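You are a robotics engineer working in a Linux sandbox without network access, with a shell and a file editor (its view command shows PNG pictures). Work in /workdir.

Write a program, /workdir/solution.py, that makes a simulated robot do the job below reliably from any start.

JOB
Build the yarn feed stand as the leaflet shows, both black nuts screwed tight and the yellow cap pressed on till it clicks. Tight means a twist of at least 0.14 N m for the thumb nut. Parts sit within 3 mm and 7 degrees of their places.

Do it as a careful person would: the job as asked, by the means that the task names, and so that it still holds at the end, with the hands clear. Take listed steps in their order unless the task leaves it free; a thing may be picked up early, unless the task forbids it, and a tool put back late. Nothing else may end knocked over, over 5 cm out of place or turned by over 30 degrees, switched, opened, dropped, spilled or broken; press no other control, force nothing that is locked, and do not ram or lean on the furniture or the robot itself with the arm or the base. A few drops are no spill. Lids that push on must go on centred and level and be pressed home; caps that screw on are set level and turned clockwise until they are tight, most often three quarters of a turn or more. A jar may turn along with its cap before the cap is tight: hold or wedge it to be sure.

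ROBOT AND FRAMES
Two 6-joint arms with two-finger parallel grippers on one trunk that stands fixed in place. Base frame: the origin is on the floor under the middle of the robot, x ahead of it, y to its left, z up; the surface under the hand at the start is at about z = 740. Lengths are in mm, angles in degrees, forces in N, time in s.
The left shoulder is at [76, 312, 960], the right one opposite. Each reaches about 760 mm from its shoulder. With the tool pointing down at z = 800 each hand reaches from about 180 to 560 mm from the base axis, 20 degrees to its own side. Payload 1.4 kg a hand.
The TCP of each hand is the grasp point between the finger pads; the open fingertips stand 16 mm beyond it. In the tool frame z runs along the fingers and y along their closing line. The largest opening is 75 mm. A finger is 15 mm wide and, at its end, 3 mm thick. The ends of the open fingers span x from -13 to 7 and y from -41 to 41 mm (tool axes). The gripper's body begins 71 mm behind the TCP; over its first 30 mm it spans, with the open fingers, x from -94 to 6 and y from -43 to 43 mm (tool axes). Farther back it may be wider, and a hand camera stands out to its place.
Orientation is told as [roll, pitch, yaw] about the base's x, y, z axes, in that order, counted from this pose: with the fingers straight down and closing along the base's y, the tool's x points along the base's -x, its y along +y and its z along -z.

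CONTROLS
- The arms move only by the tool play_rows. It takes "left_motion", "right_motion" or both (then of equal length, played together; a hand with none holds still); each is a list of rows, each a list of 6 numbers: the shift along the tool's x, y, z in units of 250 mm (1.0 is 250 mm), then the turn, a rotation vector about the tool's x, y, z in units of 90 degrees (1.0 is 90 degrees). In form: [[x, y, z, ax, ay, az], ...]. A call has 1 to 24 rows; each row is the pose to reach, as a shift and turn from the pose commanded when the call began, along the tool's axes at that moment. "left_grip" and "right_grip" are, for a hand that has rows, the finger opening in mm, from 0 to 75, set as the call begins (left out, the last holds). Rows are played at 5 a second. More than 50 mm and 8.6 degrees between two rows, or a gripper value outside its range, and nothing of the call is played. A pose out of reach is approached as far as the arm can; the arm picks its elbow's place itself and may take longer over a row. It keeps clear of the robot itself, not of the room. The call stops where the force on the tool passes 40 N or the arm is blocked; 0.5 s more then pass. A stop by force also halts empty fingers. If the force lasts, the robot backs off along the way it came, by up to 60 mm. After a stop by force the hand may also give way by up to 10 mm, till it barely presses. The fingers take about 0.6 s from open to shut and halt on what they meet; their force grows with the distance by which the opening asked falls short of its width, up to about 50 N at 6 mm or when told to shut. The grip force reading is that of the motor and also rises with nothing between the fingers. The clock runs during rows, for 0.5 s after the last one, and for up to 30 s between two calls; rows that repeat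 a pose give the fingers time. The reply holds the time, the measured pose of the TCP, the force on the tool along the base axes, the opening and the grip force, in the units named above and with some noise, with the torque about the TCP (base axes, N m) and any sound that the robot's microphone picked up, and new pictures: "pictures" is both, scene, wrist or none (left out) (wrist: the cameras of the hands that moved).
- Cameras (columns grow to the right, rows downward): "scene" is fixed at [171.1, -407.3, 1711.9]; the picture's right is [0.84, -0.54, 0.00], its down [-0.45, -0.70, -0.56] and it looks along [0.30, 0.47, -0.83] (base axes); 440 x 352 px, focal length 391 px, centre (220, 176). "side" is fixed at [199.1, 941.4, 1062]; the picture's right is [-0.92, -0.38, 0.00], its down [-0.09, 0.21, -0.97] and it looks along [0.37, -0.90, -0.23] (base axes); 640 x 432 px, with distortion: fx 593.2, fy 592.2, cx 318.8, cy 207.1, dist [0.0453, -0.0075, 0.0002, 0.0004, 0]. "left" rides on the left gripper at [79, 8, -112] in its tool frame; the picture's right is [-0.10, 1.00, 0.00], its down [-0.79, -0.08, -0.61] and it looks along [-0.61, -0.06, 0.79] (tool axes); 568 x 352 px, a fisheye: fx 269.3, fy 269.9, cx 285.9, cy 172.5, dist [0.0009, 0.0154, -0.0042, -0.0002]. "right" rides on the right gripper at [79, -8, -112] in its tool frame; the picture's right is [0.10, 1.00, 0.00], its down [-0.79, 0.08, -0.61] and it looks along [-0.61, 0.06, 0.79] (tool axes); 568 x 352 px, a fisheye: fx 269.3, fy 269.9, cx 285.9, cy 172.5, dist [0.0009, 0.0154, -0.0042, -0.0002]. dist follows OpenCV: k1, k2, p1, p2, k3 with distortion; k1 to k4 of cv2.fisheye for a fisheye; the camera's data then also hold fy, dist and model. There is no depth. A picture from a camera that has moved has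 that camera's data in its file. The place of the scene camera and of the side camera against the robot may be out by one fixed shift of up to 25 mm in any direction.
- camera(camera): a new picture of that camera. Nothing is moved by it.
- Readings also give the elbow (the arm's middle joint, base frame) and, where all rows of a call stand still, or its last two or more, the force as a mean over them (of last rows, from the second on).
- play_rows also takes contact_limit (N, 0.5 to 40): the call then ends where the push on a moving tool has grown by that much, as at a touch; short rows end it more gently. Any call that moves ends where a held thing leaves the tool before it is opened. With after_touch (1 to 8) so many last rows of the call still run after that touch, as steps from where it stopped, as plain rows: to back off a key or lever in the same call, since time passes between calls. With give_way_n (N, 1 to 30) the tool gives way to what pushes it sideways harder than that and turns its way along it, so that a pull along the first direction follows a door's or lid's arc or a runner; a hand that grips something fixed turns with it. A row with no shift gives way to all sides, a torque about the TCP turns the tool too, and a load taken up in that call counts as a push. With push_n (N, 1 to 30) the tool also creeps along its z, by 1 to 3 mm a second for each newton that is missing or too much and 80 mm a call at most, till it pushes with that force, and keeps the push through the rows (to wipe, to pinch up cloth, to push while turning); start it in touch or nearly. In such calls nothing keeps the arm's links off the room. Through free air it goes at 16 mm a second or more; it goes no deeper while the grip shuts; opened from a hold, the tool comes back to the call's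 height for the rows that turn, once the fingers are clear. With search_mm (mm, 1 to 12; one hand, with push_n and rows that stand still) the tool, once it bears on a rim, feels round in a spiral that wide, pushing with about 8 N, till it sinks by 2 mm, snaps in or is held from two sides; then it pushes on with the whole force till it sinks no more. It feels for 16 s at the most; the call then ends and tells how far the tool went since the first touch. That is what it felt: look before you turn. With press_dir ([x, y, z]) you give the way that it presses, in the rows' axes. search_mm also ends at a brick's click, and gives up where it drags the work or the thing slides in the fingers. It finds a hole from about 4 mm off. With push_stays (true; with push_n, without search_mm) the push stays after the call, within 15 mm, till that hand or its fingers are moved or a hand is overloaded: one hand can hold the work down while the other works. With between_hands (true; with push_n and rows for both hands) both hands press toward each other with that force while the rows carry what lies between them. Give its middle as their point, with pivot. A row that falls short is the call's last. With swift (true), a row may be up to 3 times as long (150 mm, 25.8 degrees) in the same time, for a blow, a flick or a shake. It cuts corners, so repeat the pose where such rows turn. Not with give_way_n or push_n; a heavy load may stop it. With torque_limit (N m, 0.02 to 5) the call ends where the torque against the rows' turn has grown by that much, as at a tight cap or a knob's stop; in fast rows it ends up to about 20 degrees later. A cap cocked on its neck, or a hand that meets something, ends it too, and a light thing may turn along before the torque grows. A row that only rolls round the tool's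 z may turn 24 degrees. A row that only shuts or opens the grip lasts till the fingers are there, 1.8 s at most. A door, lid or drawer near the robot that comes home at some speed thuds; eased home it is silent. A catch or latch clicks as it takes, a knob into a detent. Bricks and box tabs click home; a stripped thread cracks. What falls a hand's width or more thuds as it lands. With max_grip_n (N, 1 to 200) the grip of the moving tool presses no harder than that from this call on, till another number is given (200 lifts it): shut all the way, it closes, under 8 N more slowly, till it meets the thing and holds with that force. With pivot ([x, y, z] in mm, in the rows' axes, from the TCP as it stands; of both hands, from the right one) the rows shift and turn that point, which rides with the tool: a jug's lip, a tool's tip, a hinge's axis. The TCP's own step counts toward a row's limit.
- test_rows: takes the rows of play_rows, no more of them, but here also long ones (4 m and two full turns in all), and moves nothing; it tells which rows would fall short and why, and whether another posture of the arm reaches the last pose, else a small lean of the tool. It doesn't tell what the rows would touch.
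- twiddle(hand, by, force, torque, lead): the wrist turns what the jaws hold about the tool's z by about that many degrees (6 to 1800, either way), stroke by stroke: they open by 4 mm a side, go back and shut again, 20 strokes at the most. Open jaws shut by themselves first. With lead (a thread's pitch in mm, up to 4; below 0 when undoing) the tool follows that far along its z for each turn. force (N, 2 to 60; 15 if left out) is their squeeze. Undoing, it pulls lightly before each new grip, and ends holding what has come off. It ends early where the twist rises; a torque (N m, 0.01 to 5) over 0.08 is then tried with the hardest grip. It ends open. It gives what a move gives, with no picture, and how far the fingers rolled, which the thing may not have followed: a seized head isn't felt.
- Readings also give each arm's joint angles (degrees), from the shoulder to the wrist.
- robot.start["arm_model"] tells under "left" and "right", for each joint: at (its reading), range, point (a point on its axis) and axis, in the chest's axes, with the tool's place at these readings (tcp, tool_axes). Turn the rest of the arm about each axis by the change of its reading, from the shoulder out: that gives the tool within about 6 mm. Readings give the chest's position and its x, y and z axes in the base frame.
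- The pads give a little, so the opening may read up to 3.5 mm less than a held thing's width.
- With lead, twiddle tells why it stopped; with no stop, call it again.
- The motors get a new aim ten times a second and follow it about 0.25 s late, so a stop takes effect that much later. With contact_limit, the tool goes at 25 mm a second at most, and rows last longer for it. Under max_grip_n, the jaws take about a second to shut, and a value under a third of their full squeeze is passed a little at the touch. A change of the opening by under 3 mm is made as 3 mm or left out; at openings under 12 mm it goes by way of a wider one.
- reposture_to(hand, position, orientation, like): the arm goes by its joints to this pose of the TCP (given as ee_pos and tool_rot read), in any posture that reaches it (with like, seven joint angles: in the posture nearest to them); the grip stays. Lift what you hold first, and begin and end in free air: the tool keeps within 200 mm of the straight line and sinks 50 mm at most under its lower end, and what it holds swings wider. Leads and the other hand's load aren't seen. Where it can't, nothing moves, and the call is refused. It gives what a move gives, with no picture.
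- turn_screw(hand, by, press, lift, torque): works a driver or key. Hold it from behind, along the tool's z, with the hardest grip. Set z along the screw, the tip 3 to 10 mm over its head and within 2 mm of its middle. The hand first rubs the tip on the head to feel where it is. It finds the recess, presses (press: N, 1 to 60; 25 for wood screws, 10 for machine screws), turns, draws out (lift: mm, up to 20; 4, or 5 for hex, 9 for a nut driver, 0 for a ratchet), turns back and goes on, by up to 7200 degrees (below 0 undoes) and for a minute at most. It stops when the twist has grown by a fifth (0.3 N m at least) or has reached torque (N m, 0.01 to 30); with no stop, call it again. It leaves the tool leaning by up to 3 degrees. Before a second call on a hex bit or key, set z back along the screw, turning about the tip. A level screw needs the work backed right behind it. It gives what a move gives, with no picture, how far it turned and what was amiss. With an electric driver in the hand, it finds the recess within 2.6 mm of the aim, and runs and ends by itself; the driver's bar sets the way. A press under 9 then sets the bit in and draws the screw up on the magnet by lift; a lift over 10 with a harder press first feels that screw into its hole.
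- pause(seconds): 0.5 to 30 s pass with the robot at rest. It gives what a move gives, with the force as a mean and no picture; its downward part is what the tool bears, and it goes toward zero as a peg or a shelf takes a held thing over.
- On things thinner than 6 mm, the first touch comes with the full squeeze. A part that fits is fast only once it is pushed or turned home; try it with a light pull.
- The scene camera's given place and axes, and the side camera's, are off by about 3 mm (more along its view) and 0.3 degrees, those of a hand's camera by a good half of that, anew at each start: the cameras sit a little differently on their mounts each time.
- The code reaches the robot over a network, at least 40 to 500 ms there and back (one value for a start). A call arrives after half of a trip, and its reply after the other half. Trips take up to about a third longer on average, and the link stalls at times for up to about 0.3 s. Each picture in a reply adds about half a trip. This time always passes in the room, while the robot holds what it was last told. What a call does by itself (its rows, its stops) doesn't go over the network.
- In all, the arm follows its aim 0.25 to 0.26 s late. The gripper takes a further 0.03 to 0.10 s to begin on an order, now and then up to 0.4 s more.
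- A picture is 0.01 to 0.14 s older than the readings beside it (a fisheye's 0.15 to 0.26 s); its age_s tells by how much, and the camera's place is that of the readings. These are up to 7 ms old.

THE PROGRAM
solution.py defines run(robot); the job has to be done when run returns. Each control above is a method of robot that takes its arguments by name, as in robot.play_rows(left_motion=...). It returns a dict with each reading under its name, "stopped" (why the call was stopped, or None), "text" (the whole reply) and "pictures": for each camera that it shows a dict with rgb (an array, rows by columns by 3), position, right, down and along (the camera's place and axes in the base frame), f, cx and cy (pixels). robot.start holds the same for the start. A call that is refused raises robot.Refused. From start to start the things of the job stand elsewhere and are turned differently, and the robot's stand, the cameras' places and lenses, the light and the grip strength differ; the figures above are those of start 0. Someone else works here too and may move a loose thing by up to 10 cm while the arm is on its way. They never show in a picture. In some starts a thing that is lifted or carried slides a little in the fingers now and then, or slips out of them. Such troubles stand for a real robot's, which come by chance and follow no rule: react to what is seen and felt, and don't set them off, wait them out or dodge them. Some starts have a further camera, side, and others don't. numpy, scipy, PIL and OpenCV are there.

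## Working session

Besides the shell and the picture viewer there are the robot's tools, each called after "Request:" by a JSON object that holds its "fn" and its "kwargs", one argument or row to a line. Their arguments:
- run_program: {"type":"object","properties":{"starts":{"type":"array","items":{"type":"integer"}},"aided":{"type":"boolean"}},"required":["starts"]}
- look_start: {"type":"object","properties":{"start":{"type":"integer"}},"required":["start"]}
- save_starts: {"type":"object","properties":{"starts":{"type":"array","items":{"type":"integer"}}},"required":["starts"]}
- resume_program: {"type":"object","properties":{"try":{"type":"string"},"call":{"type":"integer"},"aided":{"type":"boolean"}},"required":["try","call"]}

Start 0 reads:
time_s: 0.0
left_ee_pos: [251.6, 475.4, 969.5]
left_tool_rot: [0.0, 0.3, 0.5]
left_ft_force: [0.1, 0.2, 0.7]
left_wrist_torque: [-0.03, -0.01, 0.0]
left_gripper_width: 74.9
left_grasp_force: 0.1
left_joint angles: [-36.6, 5.0, 0.0, 101.8, 73.4, 90.2, -36.1]
left_elbow: [94.8, 326.0, 1222.8]
right_ee_pos: [271.6, -448.3, 970.3]
right_tool_rot: [0.3, 1.0, -0.6]
right_ft_force: [-0.2, -0.4, 0.4]
right_wrist_torque: [0.0, -0.02, 0.01]
right_gripper_width: 74.9
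right_grasp_force: 0.0
right_joint angles: [-30.0, 6.1, 0.0, 100.6, 74.3, 90.3, -29.4]
right_elbow: [102.0, -324.0, 1223.1]
chest position: [-0.1, 0.1, 960.0]
chest axes: [[1.0, -0.0004, 0.0], [0.0004, 1.0, 0.0], [0.0, 0.0, 1.0]]
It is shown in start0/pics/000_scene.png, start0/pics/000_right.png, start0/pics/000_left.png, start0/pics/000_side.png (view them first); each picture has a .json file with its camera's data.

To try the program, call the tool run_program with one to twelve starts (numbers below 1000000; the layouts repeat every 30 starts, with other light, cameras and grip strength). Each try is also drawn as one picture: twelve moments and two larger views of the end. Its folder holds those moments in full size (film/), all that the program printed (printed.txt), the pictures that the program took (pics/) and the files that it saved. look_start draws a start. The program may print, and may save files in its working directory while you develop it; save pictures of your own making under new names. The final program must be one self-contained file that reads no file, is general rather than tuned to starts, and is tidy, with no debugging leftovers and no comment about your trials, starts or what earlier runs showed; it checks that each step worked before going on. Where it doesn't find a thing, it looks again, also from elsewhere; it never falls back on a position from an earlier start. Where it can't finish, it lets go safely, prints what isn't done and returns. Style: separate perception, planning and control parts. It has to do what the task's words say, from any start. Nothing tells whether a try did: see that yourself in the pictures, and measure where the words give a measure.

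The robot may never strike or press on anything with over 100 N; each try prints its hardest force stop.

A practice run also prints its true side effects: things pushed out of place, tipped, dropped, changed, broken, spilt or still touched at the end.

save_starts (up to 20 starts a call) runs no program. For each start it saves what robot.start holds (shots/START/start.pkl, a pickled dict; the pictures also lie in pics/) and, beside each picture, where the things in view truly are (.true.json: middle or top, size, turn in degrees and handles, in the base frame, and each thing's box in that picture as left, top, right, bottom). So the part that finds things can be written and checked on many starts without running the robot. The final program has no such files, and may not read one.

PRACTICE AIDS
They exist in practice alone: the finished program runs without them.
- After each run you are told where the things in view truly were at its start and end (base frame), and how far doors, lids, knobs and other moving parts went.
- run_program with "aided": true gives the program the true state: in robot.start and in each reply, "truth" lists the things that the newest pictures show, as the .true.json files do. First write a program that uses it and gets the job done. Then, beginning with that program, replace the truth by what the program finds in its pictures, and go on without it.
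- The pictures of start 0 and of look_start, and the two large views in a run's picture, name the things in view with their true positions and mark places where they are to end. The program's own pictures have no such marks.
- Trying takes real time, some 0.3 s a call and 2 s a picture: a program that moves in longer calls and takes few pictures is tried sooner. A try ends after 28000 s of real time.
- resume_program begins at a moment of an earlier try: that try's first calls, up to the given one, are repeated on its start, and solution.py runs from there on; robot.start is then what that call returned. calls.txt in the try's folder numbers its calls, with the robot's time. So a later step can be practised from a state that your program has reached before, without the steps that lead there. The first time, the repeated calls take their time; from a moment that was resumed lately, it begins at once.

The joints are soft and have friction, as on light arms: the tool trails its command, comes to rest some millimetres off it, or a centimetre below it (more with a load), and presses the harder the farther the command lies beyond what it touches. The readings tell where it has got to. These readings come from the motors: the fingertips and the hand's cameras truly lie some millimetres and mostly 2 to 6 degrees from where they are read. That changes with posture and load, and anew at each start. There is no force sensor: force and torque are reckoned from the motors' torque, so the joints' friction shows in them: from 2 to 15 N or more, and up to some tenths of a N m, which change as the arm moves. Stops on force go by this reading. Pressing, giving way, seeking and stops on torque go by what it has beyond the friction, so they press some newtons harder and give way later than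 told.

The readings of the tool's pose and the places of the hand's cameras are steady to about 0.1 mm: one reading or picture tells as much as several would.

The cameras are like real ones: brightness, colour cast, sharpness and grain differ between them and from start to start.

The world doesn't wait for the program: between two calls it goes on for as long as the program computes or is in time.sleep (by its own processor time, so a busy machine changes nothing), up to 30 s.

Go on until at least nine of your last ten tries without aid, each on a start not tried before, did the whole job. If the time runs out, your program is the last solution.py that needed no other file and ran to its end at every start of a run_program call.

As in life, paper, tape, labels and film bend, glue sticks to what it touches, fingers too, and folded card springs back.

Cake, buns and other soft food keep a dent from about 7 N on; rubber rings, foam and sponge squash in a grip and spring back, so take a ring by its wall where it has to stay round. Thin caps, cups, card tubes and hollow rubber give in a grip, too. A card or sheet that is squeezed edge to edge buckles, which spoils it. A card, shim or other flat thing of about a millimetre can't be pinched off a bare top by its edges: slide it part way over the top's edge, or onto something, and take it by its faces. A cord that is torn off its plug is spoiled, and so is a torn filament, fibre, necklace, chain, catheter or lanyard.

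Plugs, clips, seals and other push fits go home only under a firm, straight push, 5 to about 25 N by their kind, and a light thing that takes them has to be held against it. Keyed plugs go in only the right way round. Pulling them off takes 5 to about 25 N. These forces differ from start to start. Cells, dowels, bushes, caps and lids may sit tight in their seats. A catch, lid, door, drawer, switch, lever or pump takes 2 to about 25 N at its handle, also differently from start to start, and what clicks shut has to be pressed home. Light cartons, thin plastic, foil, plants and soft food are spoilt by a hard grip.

```bash
cd /workdir && ls -laR . | head -60 && cat start0/pics/*.json
```

```text
.:
total 16
drwxr-xr-x  4 agent agent 4096 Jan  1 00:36 .
drwxr-xr-x 22 root  root  4096 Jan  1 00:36 ..
drwxr-xr-x  2 agent agent 4096 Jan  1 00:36 pics
drwxr-xr-x  3 agent agent 4096 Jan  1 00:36 start0

./pics:
total 8
drwxr-xr-x 2 agent agent 4096 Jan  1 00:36 .
drwxr-xr-x 4 agent agent 4096 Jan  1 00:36 ..

./start0:
total 12
drwxr-xr-x 3 agent agent 4096 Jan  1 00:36 .
drwxr-xr-x 4 agent agent 4096 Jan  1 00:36 ..
drwxr-xr-x 2 agent agent 4096 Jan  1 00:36 pics

./start0/pics:
total 1244
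drwxr-xr-x 2 agent agent   4096 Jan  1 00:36 .
drwxr-xr-x 3 agent agent   4096 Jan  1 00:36 ..
-rw-r--r-- 1 agent agent    275 Jan  1  1970 000_left.json
-rw-r--r-- 1 agent agent 286557 Jan  1  1970 000_left.png
-rw-r--r-- 1 agent agent    271 Jan  1  1970 000_right.json
-rw-r--r-- 1 agent agent 262214 Jan  1  1970 000_right.png
-rw-r--r-- 1 agent agent    196 Jan  1  1970 000_scene.json
-rw-r--r-- 1 agent agent 252299 Jan  1  1970 000_scene.png
-rw-r--r-- 1 agent agent    275 Jan  1  1970 000_side.json
-rw-r--r-- 1 agent agent 438593 Jan  1  1970 000_side.png
{"position": [173.3, 482.0, 1082.9], "right": [0.0874, 0.9961, -0.0018], "down": [0.7916, -0.0684, 0.6073], "along": [0.6048, -0.0545, -0.7945], "f": 269.3, "cx": 285.9, "cy": 172.5, "fy": 269.9, "dist": [0.0009, 0.0154, -0.0042, -0.0002], "model": "fisheye", "age_s": 0.215}{"position": [194.5, -455.9, 1083.5], "right": [-0.0867, 0.9963, 0.0053], "down": [0.799, 0.0664, 0.5975], "along": [0.595, 0.056, -0.8018], "f": 269.3, "cx": 285.9, "cy": 172.5, "fy": 269.9, "dist": [0.0009, 0.0154, -0.0042, -0.0002], "model": "fisheye", "age_s": 0.223}{"position": [171.1, -407.3, 1711.9], "right": [0.8409, -0.5411, 0.0], "down": [-0.4486, -0.6971, -0.5593], "along": [0.3027, 0.4703, -0.829], "f": 390.8, "cx": 220.0, "cy": 176.0, "age_s": 0.049}{"position": [199.1, 941.4, 1062.0], "right": [-0.9234, -0.3839, 0.0], "down": [-0.0868, 0.2088, -0.9741], "along": [0.3739, -0.8995, -0.2261], "f": 593.2, "cx": 318.8, "cy": 207.1, "fy": 592.2, "dist": [0.0453, -0.0075, 0.0002, 0.0004, 0], "model": "radial", "age_s": 0.025}
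```

View /workdir/start0/pics/000_scene.png

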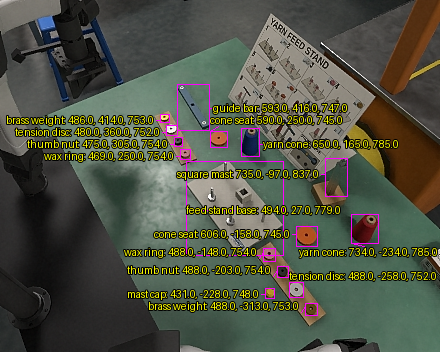

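View /workdir/start0/pics/000_right.png

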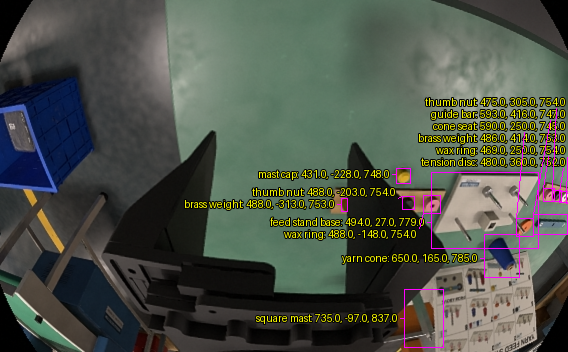

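View /workdir/start0/pics/000_left.png

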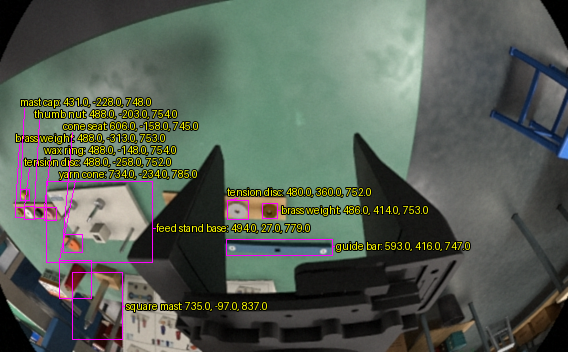

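View /workdir/start0/pics/000_side.png

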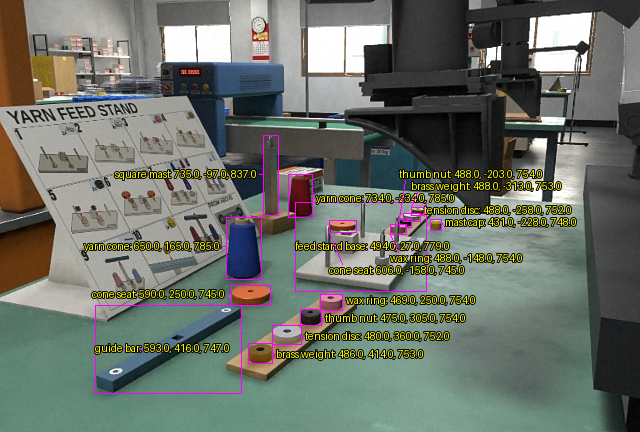

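Request:
{"fn": "save_starts", "kwargs": {
  "starts": [0,1,2,3,4,5,6,7,8,9,10,11,12,13,14,15,16,17,18,19]
}}

```text
shots/0: start.pkl, pics/000_scene.true.json, pics/000_right.true.json, pics/000_left.true.json, pics/000_side.true.json
shots/1: start.pkl, pics/000_scene.true.json, pics/000_right.true.json, pics/000_left.true.json, pics/000_side.true.json
shots/2: start.pkl, pics/000_scene.true.json, pics/000_right.true.json, pics/000_left.true.json, pics/000_side.true.json
shots/3: start.pkl, pics/000_scene.true.json, pics/000_right.true.json, pics/000_left.true.json, pics/000_side.true.json
shots/4: start.pkl, pics/000_scene.true.json, pics/000_right.true.json, pics/000_left.true.json, pics/000_side.true.json
shots/5: start.pkl, pics/000_scene.true.json, pics/000_right.true.json, pics/000_left.true.json, pics/000_side.true.json
shots/6: start.pkl, pics/000_scene.true.json, pics/000_right.true.json, pics/000_left.true.json, pics/000_side.true.json
shots/7: start.pkl, pics/000_scene.true.json, pics/000_right.true.json, pics/000_left.true.json, pics/000_side.true.json
shots/8: start.pkl, pics/000_scene.true.json, pics/000_right.true.json, pics/000_left.true.json, pics/000_side.true.json
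shots/9: start.pkl, pics/000_scene.true.json, pics/000_right.true.json, pics/000_left.true.json, pics/000_side.true.json
shots/10: start.pkl, pics/000_scene.true.json, pics/000_right.true.json, pics/000_left.true.json, pics/000_side.true.json
shots/11: start.pkl, pics/000_scene.true.json, pics/000_right.true.json, pics/000_left.true.json, pics/000_side.true.json
shots/12: start.pkl, pics/000_scene.true.json, pics/000_right.true.json, pics/000_left.true.json, pics/000_side.true.json
shots/13: start.pkl, pics/000_scene.true.json, pics/000_right.true.json, pics/000_left.true.json, pics/000_side.true.json
shots/14: start.pkl, pics/000_scene.true.json, pics/000_right.true.json, pics/000_left.true.json, pics/000_side.true.json
shots/15: start.pkl, pics/000_scene.true.json, pics/000_right.true.json, pics/000_left.true.json, pics/000_side.true.json
shots/16: start.pkl, pics/000_scene.true.json, pics/000_right.true.json, pics/000_left.true.json, pics/000_side.true.json
shots/17: start.pkl, pics/000_scene.true.json, pics/000_right.true.json, pics/000_left.true.json, pics/000_side.true.json
shots/18: start.pkl, pics/000_scene.true.json, pics/000_right.true.json, pics/000_left.true.json, pics/000_side.true.json
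shots/19: start.pkl, pics/000_scene.true.json, pics/000_right.true.json, pics/000_left.true.json, pics/000_side.true.json
```

```bash
cd /workdir && nproc && free -g && python3 -c "import numpy, scipy, cv2, PIL, sys; print(sys.version, numpy.__version__, scipy.__version__, cv2.__version__, PIL.__version__)"; pip list 2>/dev/null | head -50
```

```text
2
               total        used        free      shared  buff/cache   available
Mem:               3           0           3           0           0           3
Swap:              0           0           0
3.13.15 (main, Aug  5 2026, 12:25:43) [GCC 15.3.0] 2.3.5 1.16.1 4.12.0 12.3.0
```

```bash
cd /workdir && ls shots/0 shots/0/pics && cat shots/0/pics/000_scene.true.json && python3 -c "
import pickle
s=pickle.load(open('shots/0/start.pkl','rb'))
for k,v in s.items():
    if k=='pictures':
        for n,p in v.items(): print(n,{a:(b if a!='rgb' else b.shape) for a,b in p.items()})
    else: print(k,':',v)
"
```

```text
shots/0:
pics
start.pkl

shots/0/pics:
000_left.json
000_left.png
000_left.true.json
000_right.json
000_right.png
000_right.true.json
000_scene.json
000_scene.png
000_scene.true.json
000_side.json
000_side.png
000_side.true.json
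{"time_s": 0.0, "things": [{"name": "feed stand base", "centre": [494.0, 27.0, 779.0], "size": [260.0, 150.0, 79.0], "yaw": -89.0, "tilt": 0, "foot_top_z": [740.0, 819.0], "box": [186, 161, 283, 255]}, {"name": "tension disc", "centre": [480.0, 360.0, 752.0], "size": [34.0, 34.0, 9.0], "yaw": -96.0, "tilt": 0, "foot_top_z": [748.0, 757.0], "box": [166, 125, 177, 135]}, {"name": "wax ring", "centre": [469.0, 250.0, 754.0], "size": [30.0, 30.0, 12.0], "yaw": -96.0, "tilt": 0, "foot_top_z": [748.0, 760.0], "box": [180, 149, 190, 159]}, {"name": "brass weight", "centre": [486.0, 414.0, 753.0], "size": [26.0, 26.0, 10.0], "yaw": -96.0, "tilt": 0, "foot_top_z": [748.0, 758.0], "box": [160, 114, 169, 122]}, {"name": "cone seat", "centre": [590.0, 250.0, 745.0], "size": [54.0, 54.0, 11.0], "yaw": -100.0, "tilt": 0, "foot_top_z": [740.0, 751.0], "box": [210, 131, 227, 147]}, {"name": "yarn cone", "centre": [734.0, -234.0, 785.0], "size": [54.0, 54.0, 90.0], "yaw": -63.0, "tilt": 0, "foot_top_z": [740.0, 830.0], "box": [351, 214, 378, 243]}, {"name": "tension disc", "centre": [488.0, -258.0, 752.0], "size": [34.0, 34.0, 9.0], "yaw": -90.0, "tilt": 0, "foot_top_z": [748.0, 757.0], "box": [289, 282, 303, 297]}, {"name": "wax ring", "centre": [488.0, -148.0, 754.0], "size": [30.0, 30.0, 12.0], "yaw": -90.0, "tilt": 0, "foot_top_z": [748.0, 760.0], "box": [263, 248, 275, 261]}, {"name": "brass weight", "centre": [488.0, -313.0, 753.0], "size": [26.0, 26.0, 10.0], "yaw": -90.0, "tilt": 0, "foot_top_z": [748.0, 758.0], "box": [305, 303, 317, 315]}, {"name": "cone seat", "centre": [606.0, -158.0, 745.0], "size": [54.0, 54.0, 11.0], "yaw": -90.0, "tilt": 0, "foot_top_z": [740.0, 751.0], "box": [296, 226, 317, 246]}, {"name": "yarn cone", "centre": [650.0, 165.0, 785.0], "size": [54.0, 54.0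, 90.0], "yaw": -128.0, "tilt": 0, "foot_top_z": [740.0, 830.0], "box": [241, 128, 259, 156]}, {"name": "square mast", "centre": [735.0, -97.0, 837.0], "size": [18.0, 18.0, 183.0], "yaw": -106.0, "tilt": 0, "foot_top_z": [746.0, 929.0], "box": [325, 158, 347, 196]}, {"name": "guide bar", "centre": [593.0, 416.0, 747.0], "size": [210.0, 24.0, 13.0], "yaw": -96.0, "tilt": 0, "foot_top_z": [740.0, 753.0], "box": [177, 84, 209, 130]}, {"name": "thumb nut", "centre": [475.0, 305.0, 754.0], "size": [26.0, 26.0, 12.0], "yaw": -96.0, "tilt": 0, "foot_top_z": [748.0, 760.0], "box": [174, 137, 182, 146]}, {"name": "thumb nut", "centre": [488.0, -203.0, 754.0], "size": [26.0, 26.0, 12.0], "yaw": -90.0, "tilt": 0, "foot_top_z": [748.0, 760.0], "box": [277, 266, 288, 277]}, {"name": "mast cap", "centre": [431.0, -228.0, 748.0], "size": [22.0, 22.0, 17.0], "yaw": -71.0, "tilt": 0, "foot_top_z": [740.0, 757.0], "box": [265, 288, 274, 298]}]}stopped : None
text : time_s: 0.0
left_ee_pos: [251.6, 475.4, 969.5]
left_tool_rot: [0.0, 0.3, 0.5]
left_ft_force: [0.1, 0.2, 0.7]
left_wrist_torque: [-0.03, -0.01, 0.0]
left_gripper_width: 74.9
left_grasp_force: 0.1
left_joint angles: [-36.6, 5.0, 0.0, 101.8, 73.4, 90.2, -36.1]
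left_elbow: [94.8, 326.0, 1222.8]
right_ee_pos: [271.6, -448.3, 970.3]
right_tool_rot: [0.3, 1.0, -0.6]
right_ft_force: [-0.2, -0.4, 0.4]
right_wrist_torque: [0.0, -0.02, 0.01]
right_gripper_width: 74.9
right_grasp_force: 0.0
right_joint angles: [-30.0, 6.1, 0.0, 100.6, 74.3, 90.3, -29.4]
right_elbow: [102.0, -324.0, 1223.1]
chest position: [-0.1, 0.1, 960.0]
chest axes: [[1.0, -0.0004, 0.0], [0.0004, 1.0, 0.0], [0.0, 0.0, 1.0]]
time_s : 0.0
left_ee_pos : [251.6, 475.4, 969.5]
left_tool_rot : [0.0, 0.3, 0.5]
left_ft_force : [0.1, 0.2, 0.7]
left_wrist_torque : [-0.03, -0.01, 0.0]
left_gripper_width : 74.9
left_grasp_force : 0.1
left_joint angles : [-36.6, 5.0, 0.0, 101.8, 73.4, 90.2, -36.1]
left_elbow : [94.8, 326.0, 1222.8]
right_ee_pos : [271.6, -448.3, 970.3]
right_tool_rot : [0.3, 1.0, -0.6]
right_ft_force : [-0.2, -0.4, 0.4]
right_wrist_torque : [0.0, -0.02, 0.01]
right_gripper_width : 74.9
right_grasp_force : 0.0
right_joint angles : [-30.0, 6.1, 0.0, 100.6, 74.3, 90.3, -29.4]
right_elbow : [102.0, -324.0, 1223.1]
chest position : [-0.1, 0.1, 960.0]
chest axes : [[1.0, -0.0004, 0.0], [0.0004, 1.0, 0.0], [0.0, 0.0, 1.0]]
scene {'position': array([ 171.1, -407.3, 1711.9]), 'right': array([ 0.8409, -0.5411,  0.    ]), 'down': array([-0.4486, -0.6971, -0.5593]), 'along': array([ 0.3027,  0.4703, -0.829 ]), 'f': 390.8, 'cx': 220.0, 'cy': 176.0, 'age_s': 0.049, 'rgb': (352, 440, 3)}
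right {'position': array([ 194.5, -455.9, 1083.5]), 'right': array([-0.0867,  0.9963,  0.0053]), 'down': array([0.799 , 0.0664, 0.5975]), 'along': array([ 0.595 ,  0.056 , -0.8018]), 'f': 269.3, 'cx': 285.9, 'cy': 172.5, 'fy': 269.9, 'dist': array([ 0.0009,  0.0154, -0.0042, -0.0002]), 'model': 'fisheye', 'age_s': 0.223, 'rgb': (352, 568, 3)}
left {'position': array([ 173.3,  482. , 1082.9]), 'right': array([ 0.0874,  0.9961, -0.0018]), 'down': array([ 0.7916, -0.0684,  0.6073]), 'along': array([ 0.6048, -0.0545, -0.7945]), 'f': 269.3, 'cx': 285.9, 'cy': 172.5, 'fy': 269.9, 'dist': array([ 0.0009,  0.0154, -0.0042, -0.0002]), 'model': 'fisheye', 'age_s': 0.215, 'rgb': (352, 568, 3)}
side {'position': array([ 199.1,  941.4, 1062. ]), 'right': array([-0.9234, -0.3839,  0.    ]), 'down': array([-0.0868,  0.2088, -0.9741]), 'along': array([ 0.3739, -0.8995, -0.2261]), 'f': 593.2, 'cx': 318.8, 'cy': 207.1, 'fy': 592.2, 'dist': array([ 0.0453, -0.0075,  0.0002,  0.0004,  0.    ]), 'model': 'radial', 'age_s': 0.025, 'rgb': (432, 640, 3)}
arm_model : {'left': {'at': [-36.63, 5.01, 0.0, 101.85, 73.39, 90.18, -36.06], 'range': [[-148.0, 173.0], [-88.0, 118.0], [0.0, 0.0], [2.0, 175.0], [-88.0, 88.0], [2.0, 178.0], [-118.0, 118.0]], 'point': [[60.0, 300.0, -40.9], [76.1, 311.9, 0.0], [76.1, 311.9, 0.0], [94.6, 325.7, 263.0], [296.7, 476.0, 249.4], [328.1, 499.4, 175.2], [296.2, 475.8, 140.1]], 'axis': [[0.0, 0.0, -1.0], [-0.5967, 0.8025, 0.0], [0.0, 0.0, 0.0], [-0.5967, 0.8025, 0.0], [-0.5967, 0.8025, 0.0], [0.8025, 0.5967, -0.0042], [0.0053, 0.0, 1.0]], 'slides': [False, False, False, False, False, False, False], 'tcp': [251.5, 475.4, 9.3], 'tool_axes': [[-0.9999, -0.01, 0.0053], [-0.01, 1.0, 0.0001], [-0.0053, 0.0, -1.0]]}, 'right': {'at': [-30.03, 6.11, 0.0, 100.58, 74.35, 90.25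, -29.4], 'range': [[-148.0, 173.0], [-88.0, 118.0], [0.0, 0.0], [2.0, 175.0], [-88.0, 88.0], [2.0, 178.0], [-118.0, 118.0]], 'point': [[60.0, -300.0, -40.9], [77.3, -310.0, 0.0], [77.3, -310.0, 0.0], [101.6, -324.0, 262.5], [319.7, -450.1, 249.6], [352.8, -469.2, 174.9], [317.9, -449.3, 140.3]], 'axis': [[0.0, 0.0, 1.0], [0.5004, 0.8658, 0.0], [0.0, 0.0, 0.0], [0.5004, 0.8658, 0.0], [0.5004, 0.8658, 0.0], [-0.8656, 0.5003, 0.018], [-0.0178, 0.0052, -0.9998]], 'slides': [False, False, False, False, False, False, False], 'tcp': [271.6, -448.1, 10.2], 'tool_axes': [[-0.9998, 0.0109, 0.0179], [0.011, 0.9999, 0.005], [-0.0178, 0.0052, -0.9998]]}}
```

Request:
{"fn": "save_starts", "kwargs": {
  "starts": [20,21,22,23,24,25,26,27,28,29]
}}

```text
shots/20: start.pkl, pics/000_scene.true.json, pics/000_right.true.json, pics/000_left.true.json, pics/000_side.true.json
shots/21: start.pkl, pics/000_scene.true.json, pics/000_right.true.json, pics/000_left.true.json, pics/000_side.true.json
shots/22: start.pkl, pics/000_scene.true.json, pics/000_right.true.json, pics/000_left.true.json, pics/000_side.true.json
shots/23: start.pkl, pics/000_scene.true.json, pics/000_right.true.json, pics/000_left.true.json, pics/000_side.true.json
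shots/24: start.pkl, pics/000_scene.true.json, pics/000_right.true.json, pics/000_left.true.json, pics/000_side.true.json
shots/25: start.pkl, pics/000_scene.true.json, pics/000_right.true.json, pics/000_left.true.json, pics/000_side.true.json
shots/26: start.pkl, pics/000_scene.true.json, pics/000_right.true.json, pics/000_left.true.json, pics/000_side.true.json
shots/27: start.pkl, pics/000_scene.true.json, pics/000_right.true.json, pics/000_left.true.json, pics/000_side.true.json
shots/28: start.pkl, pics/000_scene.true.json, pics/000_right.true.json, pics/000_left.true.json, pics/000_side.true.json
shots/29: start.pkl, pics/000_scene.true.json, pics/000_right.true.json, pics/000_left.true.json, pics/000_side.true.json
```

```bash
cd /workdir && mkdir -p tmp && python3 -c "
import pickle, cv2, numpy as np
s=pickle.load(open('shots/0/start.pkl','rb'))
im=s['pictures']['side']['rgb'][80:330,0:280]
cv2.imwrite('tmp/leaf.png',cv2.resize(im[:,:,::-1],None,fx=4,fy=4,interpolation=cv2.INTER_CUBIC))
ims=[]
for i in range(30):
    s=pickle.load(open(f'shots/{i}/start.pkl','rb'))
    print(i,list(s['pictures']),s['pictures']['scene']['position'],s['pictures']['scene']['rgb'].shape,s['pictures']['scene']['f'],s['pictures'].get('side',{}).get('position'), s['pictures']['left']['f'], s['pictures']['left']['rgb'].shape,s['left_ee_pos'],s['right_ee_pos'],s['chest position'])
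    ims.append(s['pictures']['scene']['rgb'][:,:,::-1])
for k in range(3):
    a=ims[k*12:k*12+12]
    while len(a)<12: a.append(a[0]*0)
    cv2.imwrite(f'tmp/sc{k}.png',np.vstack([np.hstack(a[r*4:r*4+4]) for r in range(3)]))
"
```

```text
0 ['scene', 'right', 'left', 'side'] [ 171.1 -407.3 1711.9] (352, 440, 3) 390.8 [ 199.1  941.4 1062. ] 269.3 (352, 568, 3) [251.6, 475.4, 969.5] [271.6, -448.3, 970.3] [-0.1, 0.1, 960.0]
1 ['scene', 'right', 'left', 'side'] [1160.2  269.4 1458.2] (352, 440, 3) 399.8 [ 119.4  918.9 1251.9] 269.3 (352, 568, 3) [296.7, 154.6, 993.8] [309.9, -120.6, 1000.4] [-0.1, -0.0, 960.1]
2 ['scene', 'right', 'left', 'side'] [1086.5 -287.8 1621.5] (352, 440, 3) 408.6 [ 221.2 1277.1 1281.2] 269.3 (352, 568, 3) [299.9, 147.7, 972.8] [270.3, -450.5, 970.6] [0.1, -0.1, 960.1]
3 ['scene', 'right', 'left', 'side'] [ 996.2  192.  1651.7] (352, 440, 3) 402.1 [ 150.4  917.8 1197.5] 269.3 (352, 568, 3) [301.9, 137.4, 1004.2] [305.8, -127.9, 972.8] [0.0, -0.1, 960.0]
4 ['scene', 'right', 'left', 'side'] [ 934.5  346.1 1643.2] (352, 440, 3) 377.1 [  -40.2 -1047.5  1291.2] 269.3 (352, 568, 3) [293.3, 158.0, 972.4] [297.1, -149.3, 996.1] [-0.1, 0.0, 960.1]
5 ['scene', 'right', 'left', 'side'] [1061.   590.6 1377.4] (352, 440, 3) 406.5 [ -17.5  803.4 1086.3] 269.3 (352, 568, 3) [295.8, 154.3, 972.1] [268.3, -456.5, 969.9] [-0.0, -0.1, 960.1]
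6 ['scene', 'right', 'left', 'side'] [ 829.9  543.3 1579.7] (352, 440, 3) 373.2 [ 239.1  911.8 1125.6] 269.3 (352, 568, 3) [260.8, 461.6, 1011.6] [312.3, -106.1, 973.0] [0.0, 0.0, 960.0]
7 ['scene', 'right', 'left', 'side'] [ 997.3 -606.9 1947.7] (352, 440, 3) 483.6 [-169.2 1164.5 1228.5] 269.3 (352, 568, 3) [342.7, 193.0, 972.3] [266.1, -457.0, 1023.0] [0.1, -0.2, 960.1]
8 ['scene', 'right', 'left', 'side'] [1165.1  232.4 1477.2] (352, 440, 3) 386.0 [ 434.7  967.6 1091. ] 269.3 (352, 568, 3) [259.7, 471.0, 999.3] [254.4, -91.4, 1018.3] [-0.1, -0.2, 959.9]
9 ['scene', 'right', 'left', 'side'] [1007.9  256.6 1580.2] (352, 440, 3) 394.9 [  82.4  872.4 1253.1] 269.3 (352, 568, 3) [281.0, 178.1, 1002.4] [308.8, -121.8, 971.9] [-0.0, 0.1, 960.1]
10 ['scene', 'right', 'left', 'side'] [ 340.6  852.3 1440.3] (352, 440, 3) 402.4 [  24.1 -689.6 1202.4] 269.3 (352, 568, 3) [308.6, 120.6, 973.9] [319.4, -95.9, 972.4] [0.2, 0.1, 959.9]
11 ['scene', 'right', 'left', 'side'] [1069.5   92.  1613.6] (352, 440, 3) 436.6 [ 132.9 -727.8 1138.4] 269.3 (352, 568, 3) [254.9, 475.5, 969.1] [313.7, -109.8, 972.4] [-0.0, 0.1, 960.0]
12 ['scene', 'right', 'left', 'side'] [ 688.5 -547.9 1666.4] (352, 440, 3) 388.9 [ 144.9  871.  1243.8] 269.3 (352, 568, 3) [294.2, 157.6, 1025.0] [268.5, -459.1, 970.1] [0.2, -0.0, 959.9]
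13 ['scene', 'right', 'left', 'side'] [ 341.4  848.7 1409.2] (352, 440, 3) 395.5 [-231.6 1040.9 1392.4] 269.3 (352, 568, 3) [293.5, 155.0, 973.3] [255.6, -93.1, 1026.5] [-0.0, -0.2, 959.9]
14 ['scene', 'right', 'left', 'side'] [1117.4  328.4 1488. ] (352, 440, 3) 402.3 [ 152.7  912.8 1187.7] 269.3 (352, 568, 3) [335.2, 211.2, 972.6] [250.0, -103.9, 1012.1] [-0.0, 0.0, 960.1]
15 ['scene', 'right', 'left', 'side'] [ -85.9 1005.5 1523.2] (352, 440, 3) 483.6 [ 890.1  738.7 1245.6] 269.3 (352, 568, 3) [299.0, 148.4, 972.3] [308.5, -125.5, 972.8] [0.1, 0.0, 960.0]
16 ['scene', 'right', 'left', 'side'] [ 388.9  800.  1463.1] (352, 440, 3) 370.5 [-163.6 1528.4 1418. ] 269.3 (352, 568, 3) [301.1, 139.1, 972.2] [268.7, -458.2, 996.8] [-0.1, -0.1, 960.0]
17 ['scene', 'right', 'left', 'side'] [ 136.6 -814.2 1669.5] (352, 440, 3) 483.6 [ -69.8  813.7 1156.9] 269.3 (352, 568, 3) [302.5, 142.4, 972.6] [312.5, -115.6, 972.6] [-0.1, -0.1, 959.9]
18 ['scene', 'right', 'left', 'side'] [1119.2 -419.3 1465.5] (352, 440, 3) 329.4 [ -29.   818.8 1207.3] 269.3 (352, 568, 3) [303.2, 139.6, 1020.2] [267.6, -458.5, 994.2] [0.2, 0.1, 960.0]
19 ['scene', 'right', 'left', 'side'] [1046.6   72.1 1603.1] (352, 440, 3) 403.8 [ 357.1  945.6 1083.7] 269.3 (352, 568, 3) [256.3, 466.6, 1000.3] [318.9, -90.9, 973.0] [0.0, 0.0, 960.1]
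20 ['scene', 'right', 'left', 'side'] [1130.7  356.8 1514.7] (352, 440, 3) 409.1 [  93.8  885.4 1072.9] 269.3 (352, 568, 3) [253.0, 476.6, 989.2] [270.8, -447.1, 969.3] [-0.1, -0.0, 960.0]
21 ['scene', 'right', 'left', 'side'] [1035.4 -262.1 1513.3] (352, 440, 3) 381.6 [ 164.1  952.  1117.9] 269.3 (352, 568, 3) [305.3, 128.7, 972.7] [300.6, -139.3, 993.7] [-0.0, -0.1, 959.6]
22 ['scene', 'right', 'left', 'side'] [ 916.3 -574.1 1529.4] (352, 440, 3) 436.7 [ -77.9  754.2 1249.5] 269.3 (352, 568, 3) [338.9, 199.4, 973.0] [268.6, -455.0, 1003.1] [0.1, -0.1, 960.0]
23 ['scene', 'right', 'left', 'side'] [ 174.3 -532.  1640.9] (352, 440, 3) 320.6 [ 240.3  933.2 1135. ] 269.3 (352, 568, 3) [301.9, 137.4, 1009.3] [268.8, -449.2, 968.0] [0.0, 0.0, 959.9]
24 ['scene', 'right', 'left', 'side'] [ 485.6 -667.9 1489. ] (352, 440, 3) 359.5 [  18.6 -735.  1079.7] 269.3 (352, 568, 3) [294.5, 157.3, 972.5] [317.2, -103.4, 972.4] [0.1, 0.2, 959.9]
25 ['scene', 'right', 'left', 'side'] [1112.2 -324.4 1421.7] (352, 440, 3) 417.2 [  28.4 -726.9 1093.9] 269.3 (352, 568, 3) [286.5, 171.5, 1016.5] [318.5, -98.2, 972.7] [0.1, -0.0, 960.1]
26 ['scene', 'right', 'left', 'side'] [ 741.8 -576.1 1458.4] (352, 440, 3) 366.1 [ 108.6 -739.8 1069.2] 269.3 (352, 568, 3) [296.6, 152.3, 995.9] [302.6, -137.0, 972.5] [-0.0, -0.1, 959.8]
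27 ['scene', 'right', 'left', 'side'] [ 978.6 -294.3 1568.3] (352, 440, 3) 383.4 [ -69.9  815.4 1129.2] 269.3 (352, 568, 3) [310.3, 114.8, 973.8] [313.2, -113.0, 972.7] [0.1, 0.1, 960.0]
28 ['scene', 'right', 'left', 'side'] [   2.9  972.7 1655.9] (352, 440, 3) 483.6 [ 251.5 -694.4 1254.2] 269.3 (352, 568, 3) [307.7, 124.2, 1002.8] [259.3, -81.9, 999.8] [-0.1, 0.1, 960.1]
29 ['scene', 'right', 'left', 'side'] [ 303.7  738.2 1563. ] (352, 440, 3) 436.8 [ -85.2 1186.8 1216.9] 269.3 (352, 568, 3) [299.1, 145.3, 972.5] [265.1, -455.4, 970.1] [0.0, -0.1, 960.0]
```

View /workdir/tmp/leaf.png

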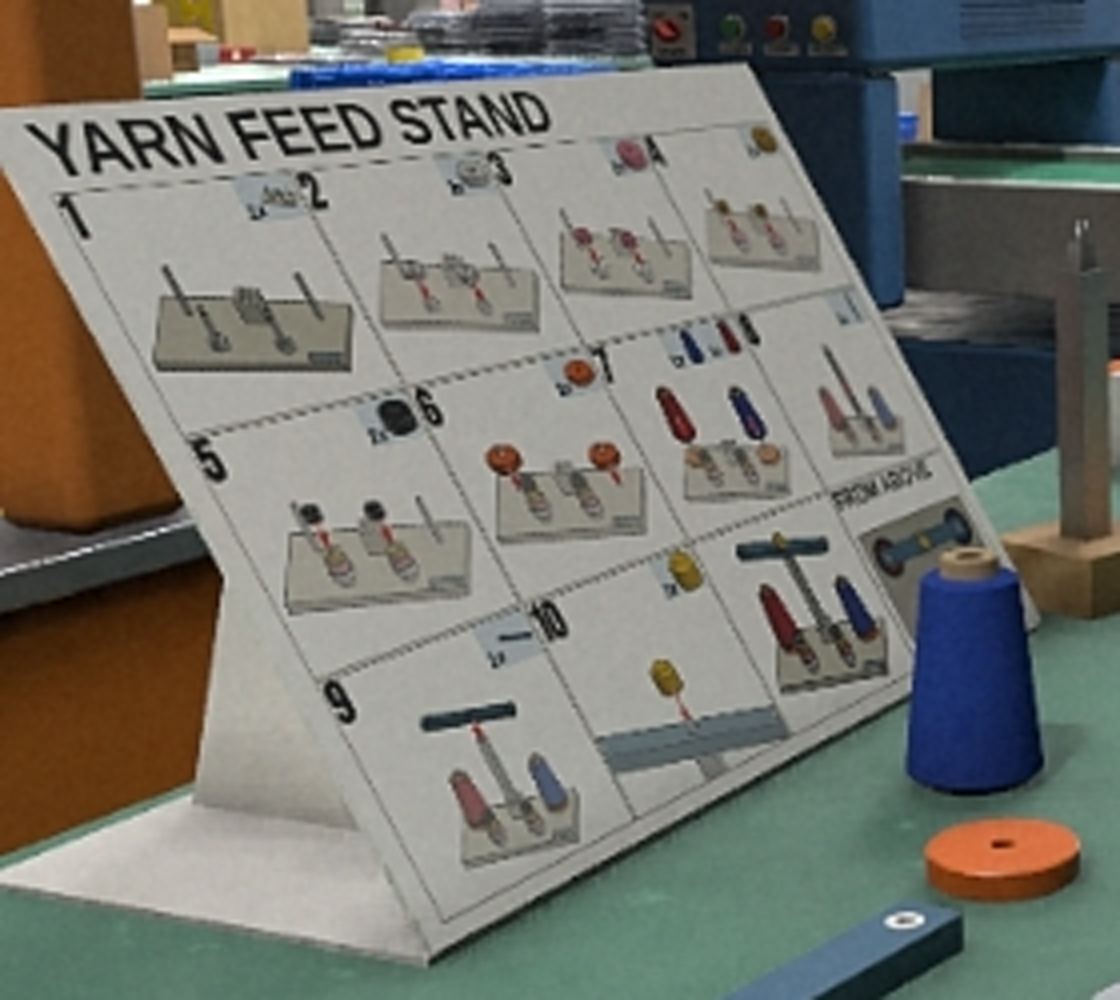

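View /workdir/tmp/sc0.png

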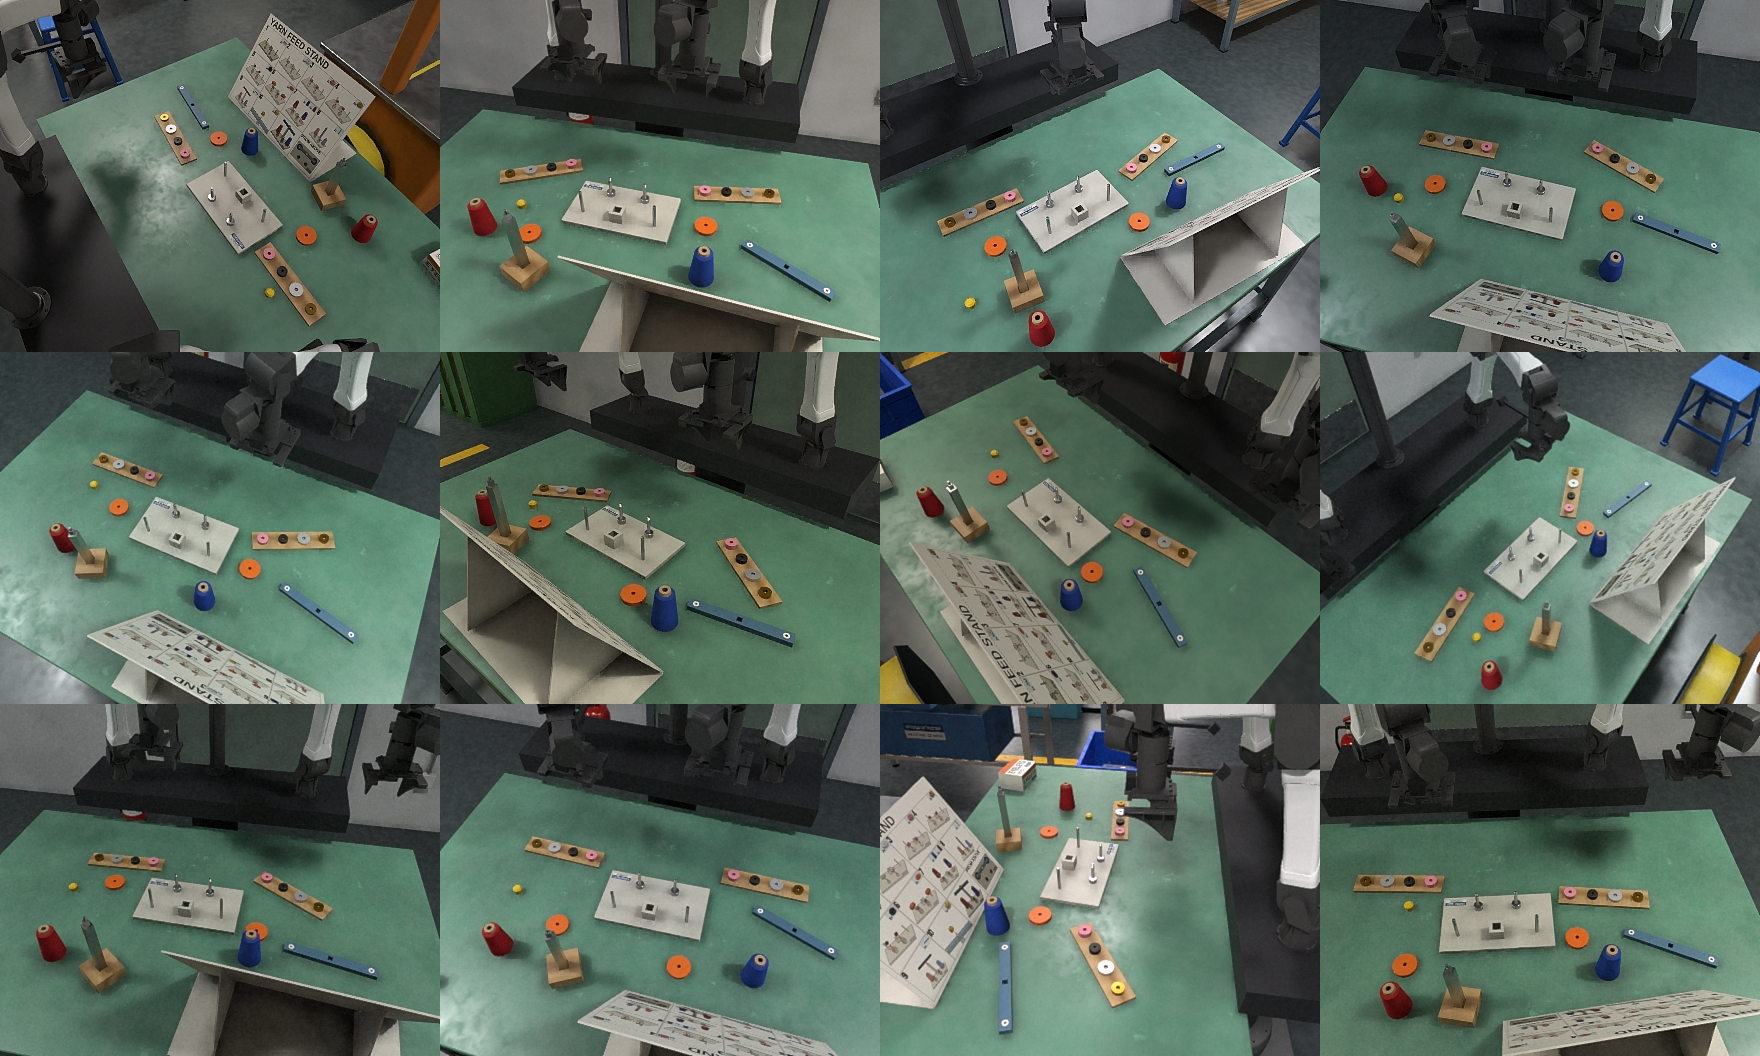

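```bash
cd /workdir && python3 -c "
import pickle, cv2, numpy as np
ims=[]
for i in range(30):
    s=pickle.load(open(f'shots/{i}/start.pkl','rb'))
    im=np.ascontiguousarray(s['pictures']['side']['rgb'][:,:,::-1])
    cv2.putText(im,str(i),(5,25),0,1,(0,255,255),2)
    ims.append(im)
for k in range(4):
    a=ims[k*9:k*9+9]
    while len(a)<9: a.append(a[0]*0)
    cv2.imwrite(f'tmp/sd{k}.png',np.vstack([np.hstack(a[r*3:r*3+3]) for r in range(3)]))
"
```

```text
(no output)
```

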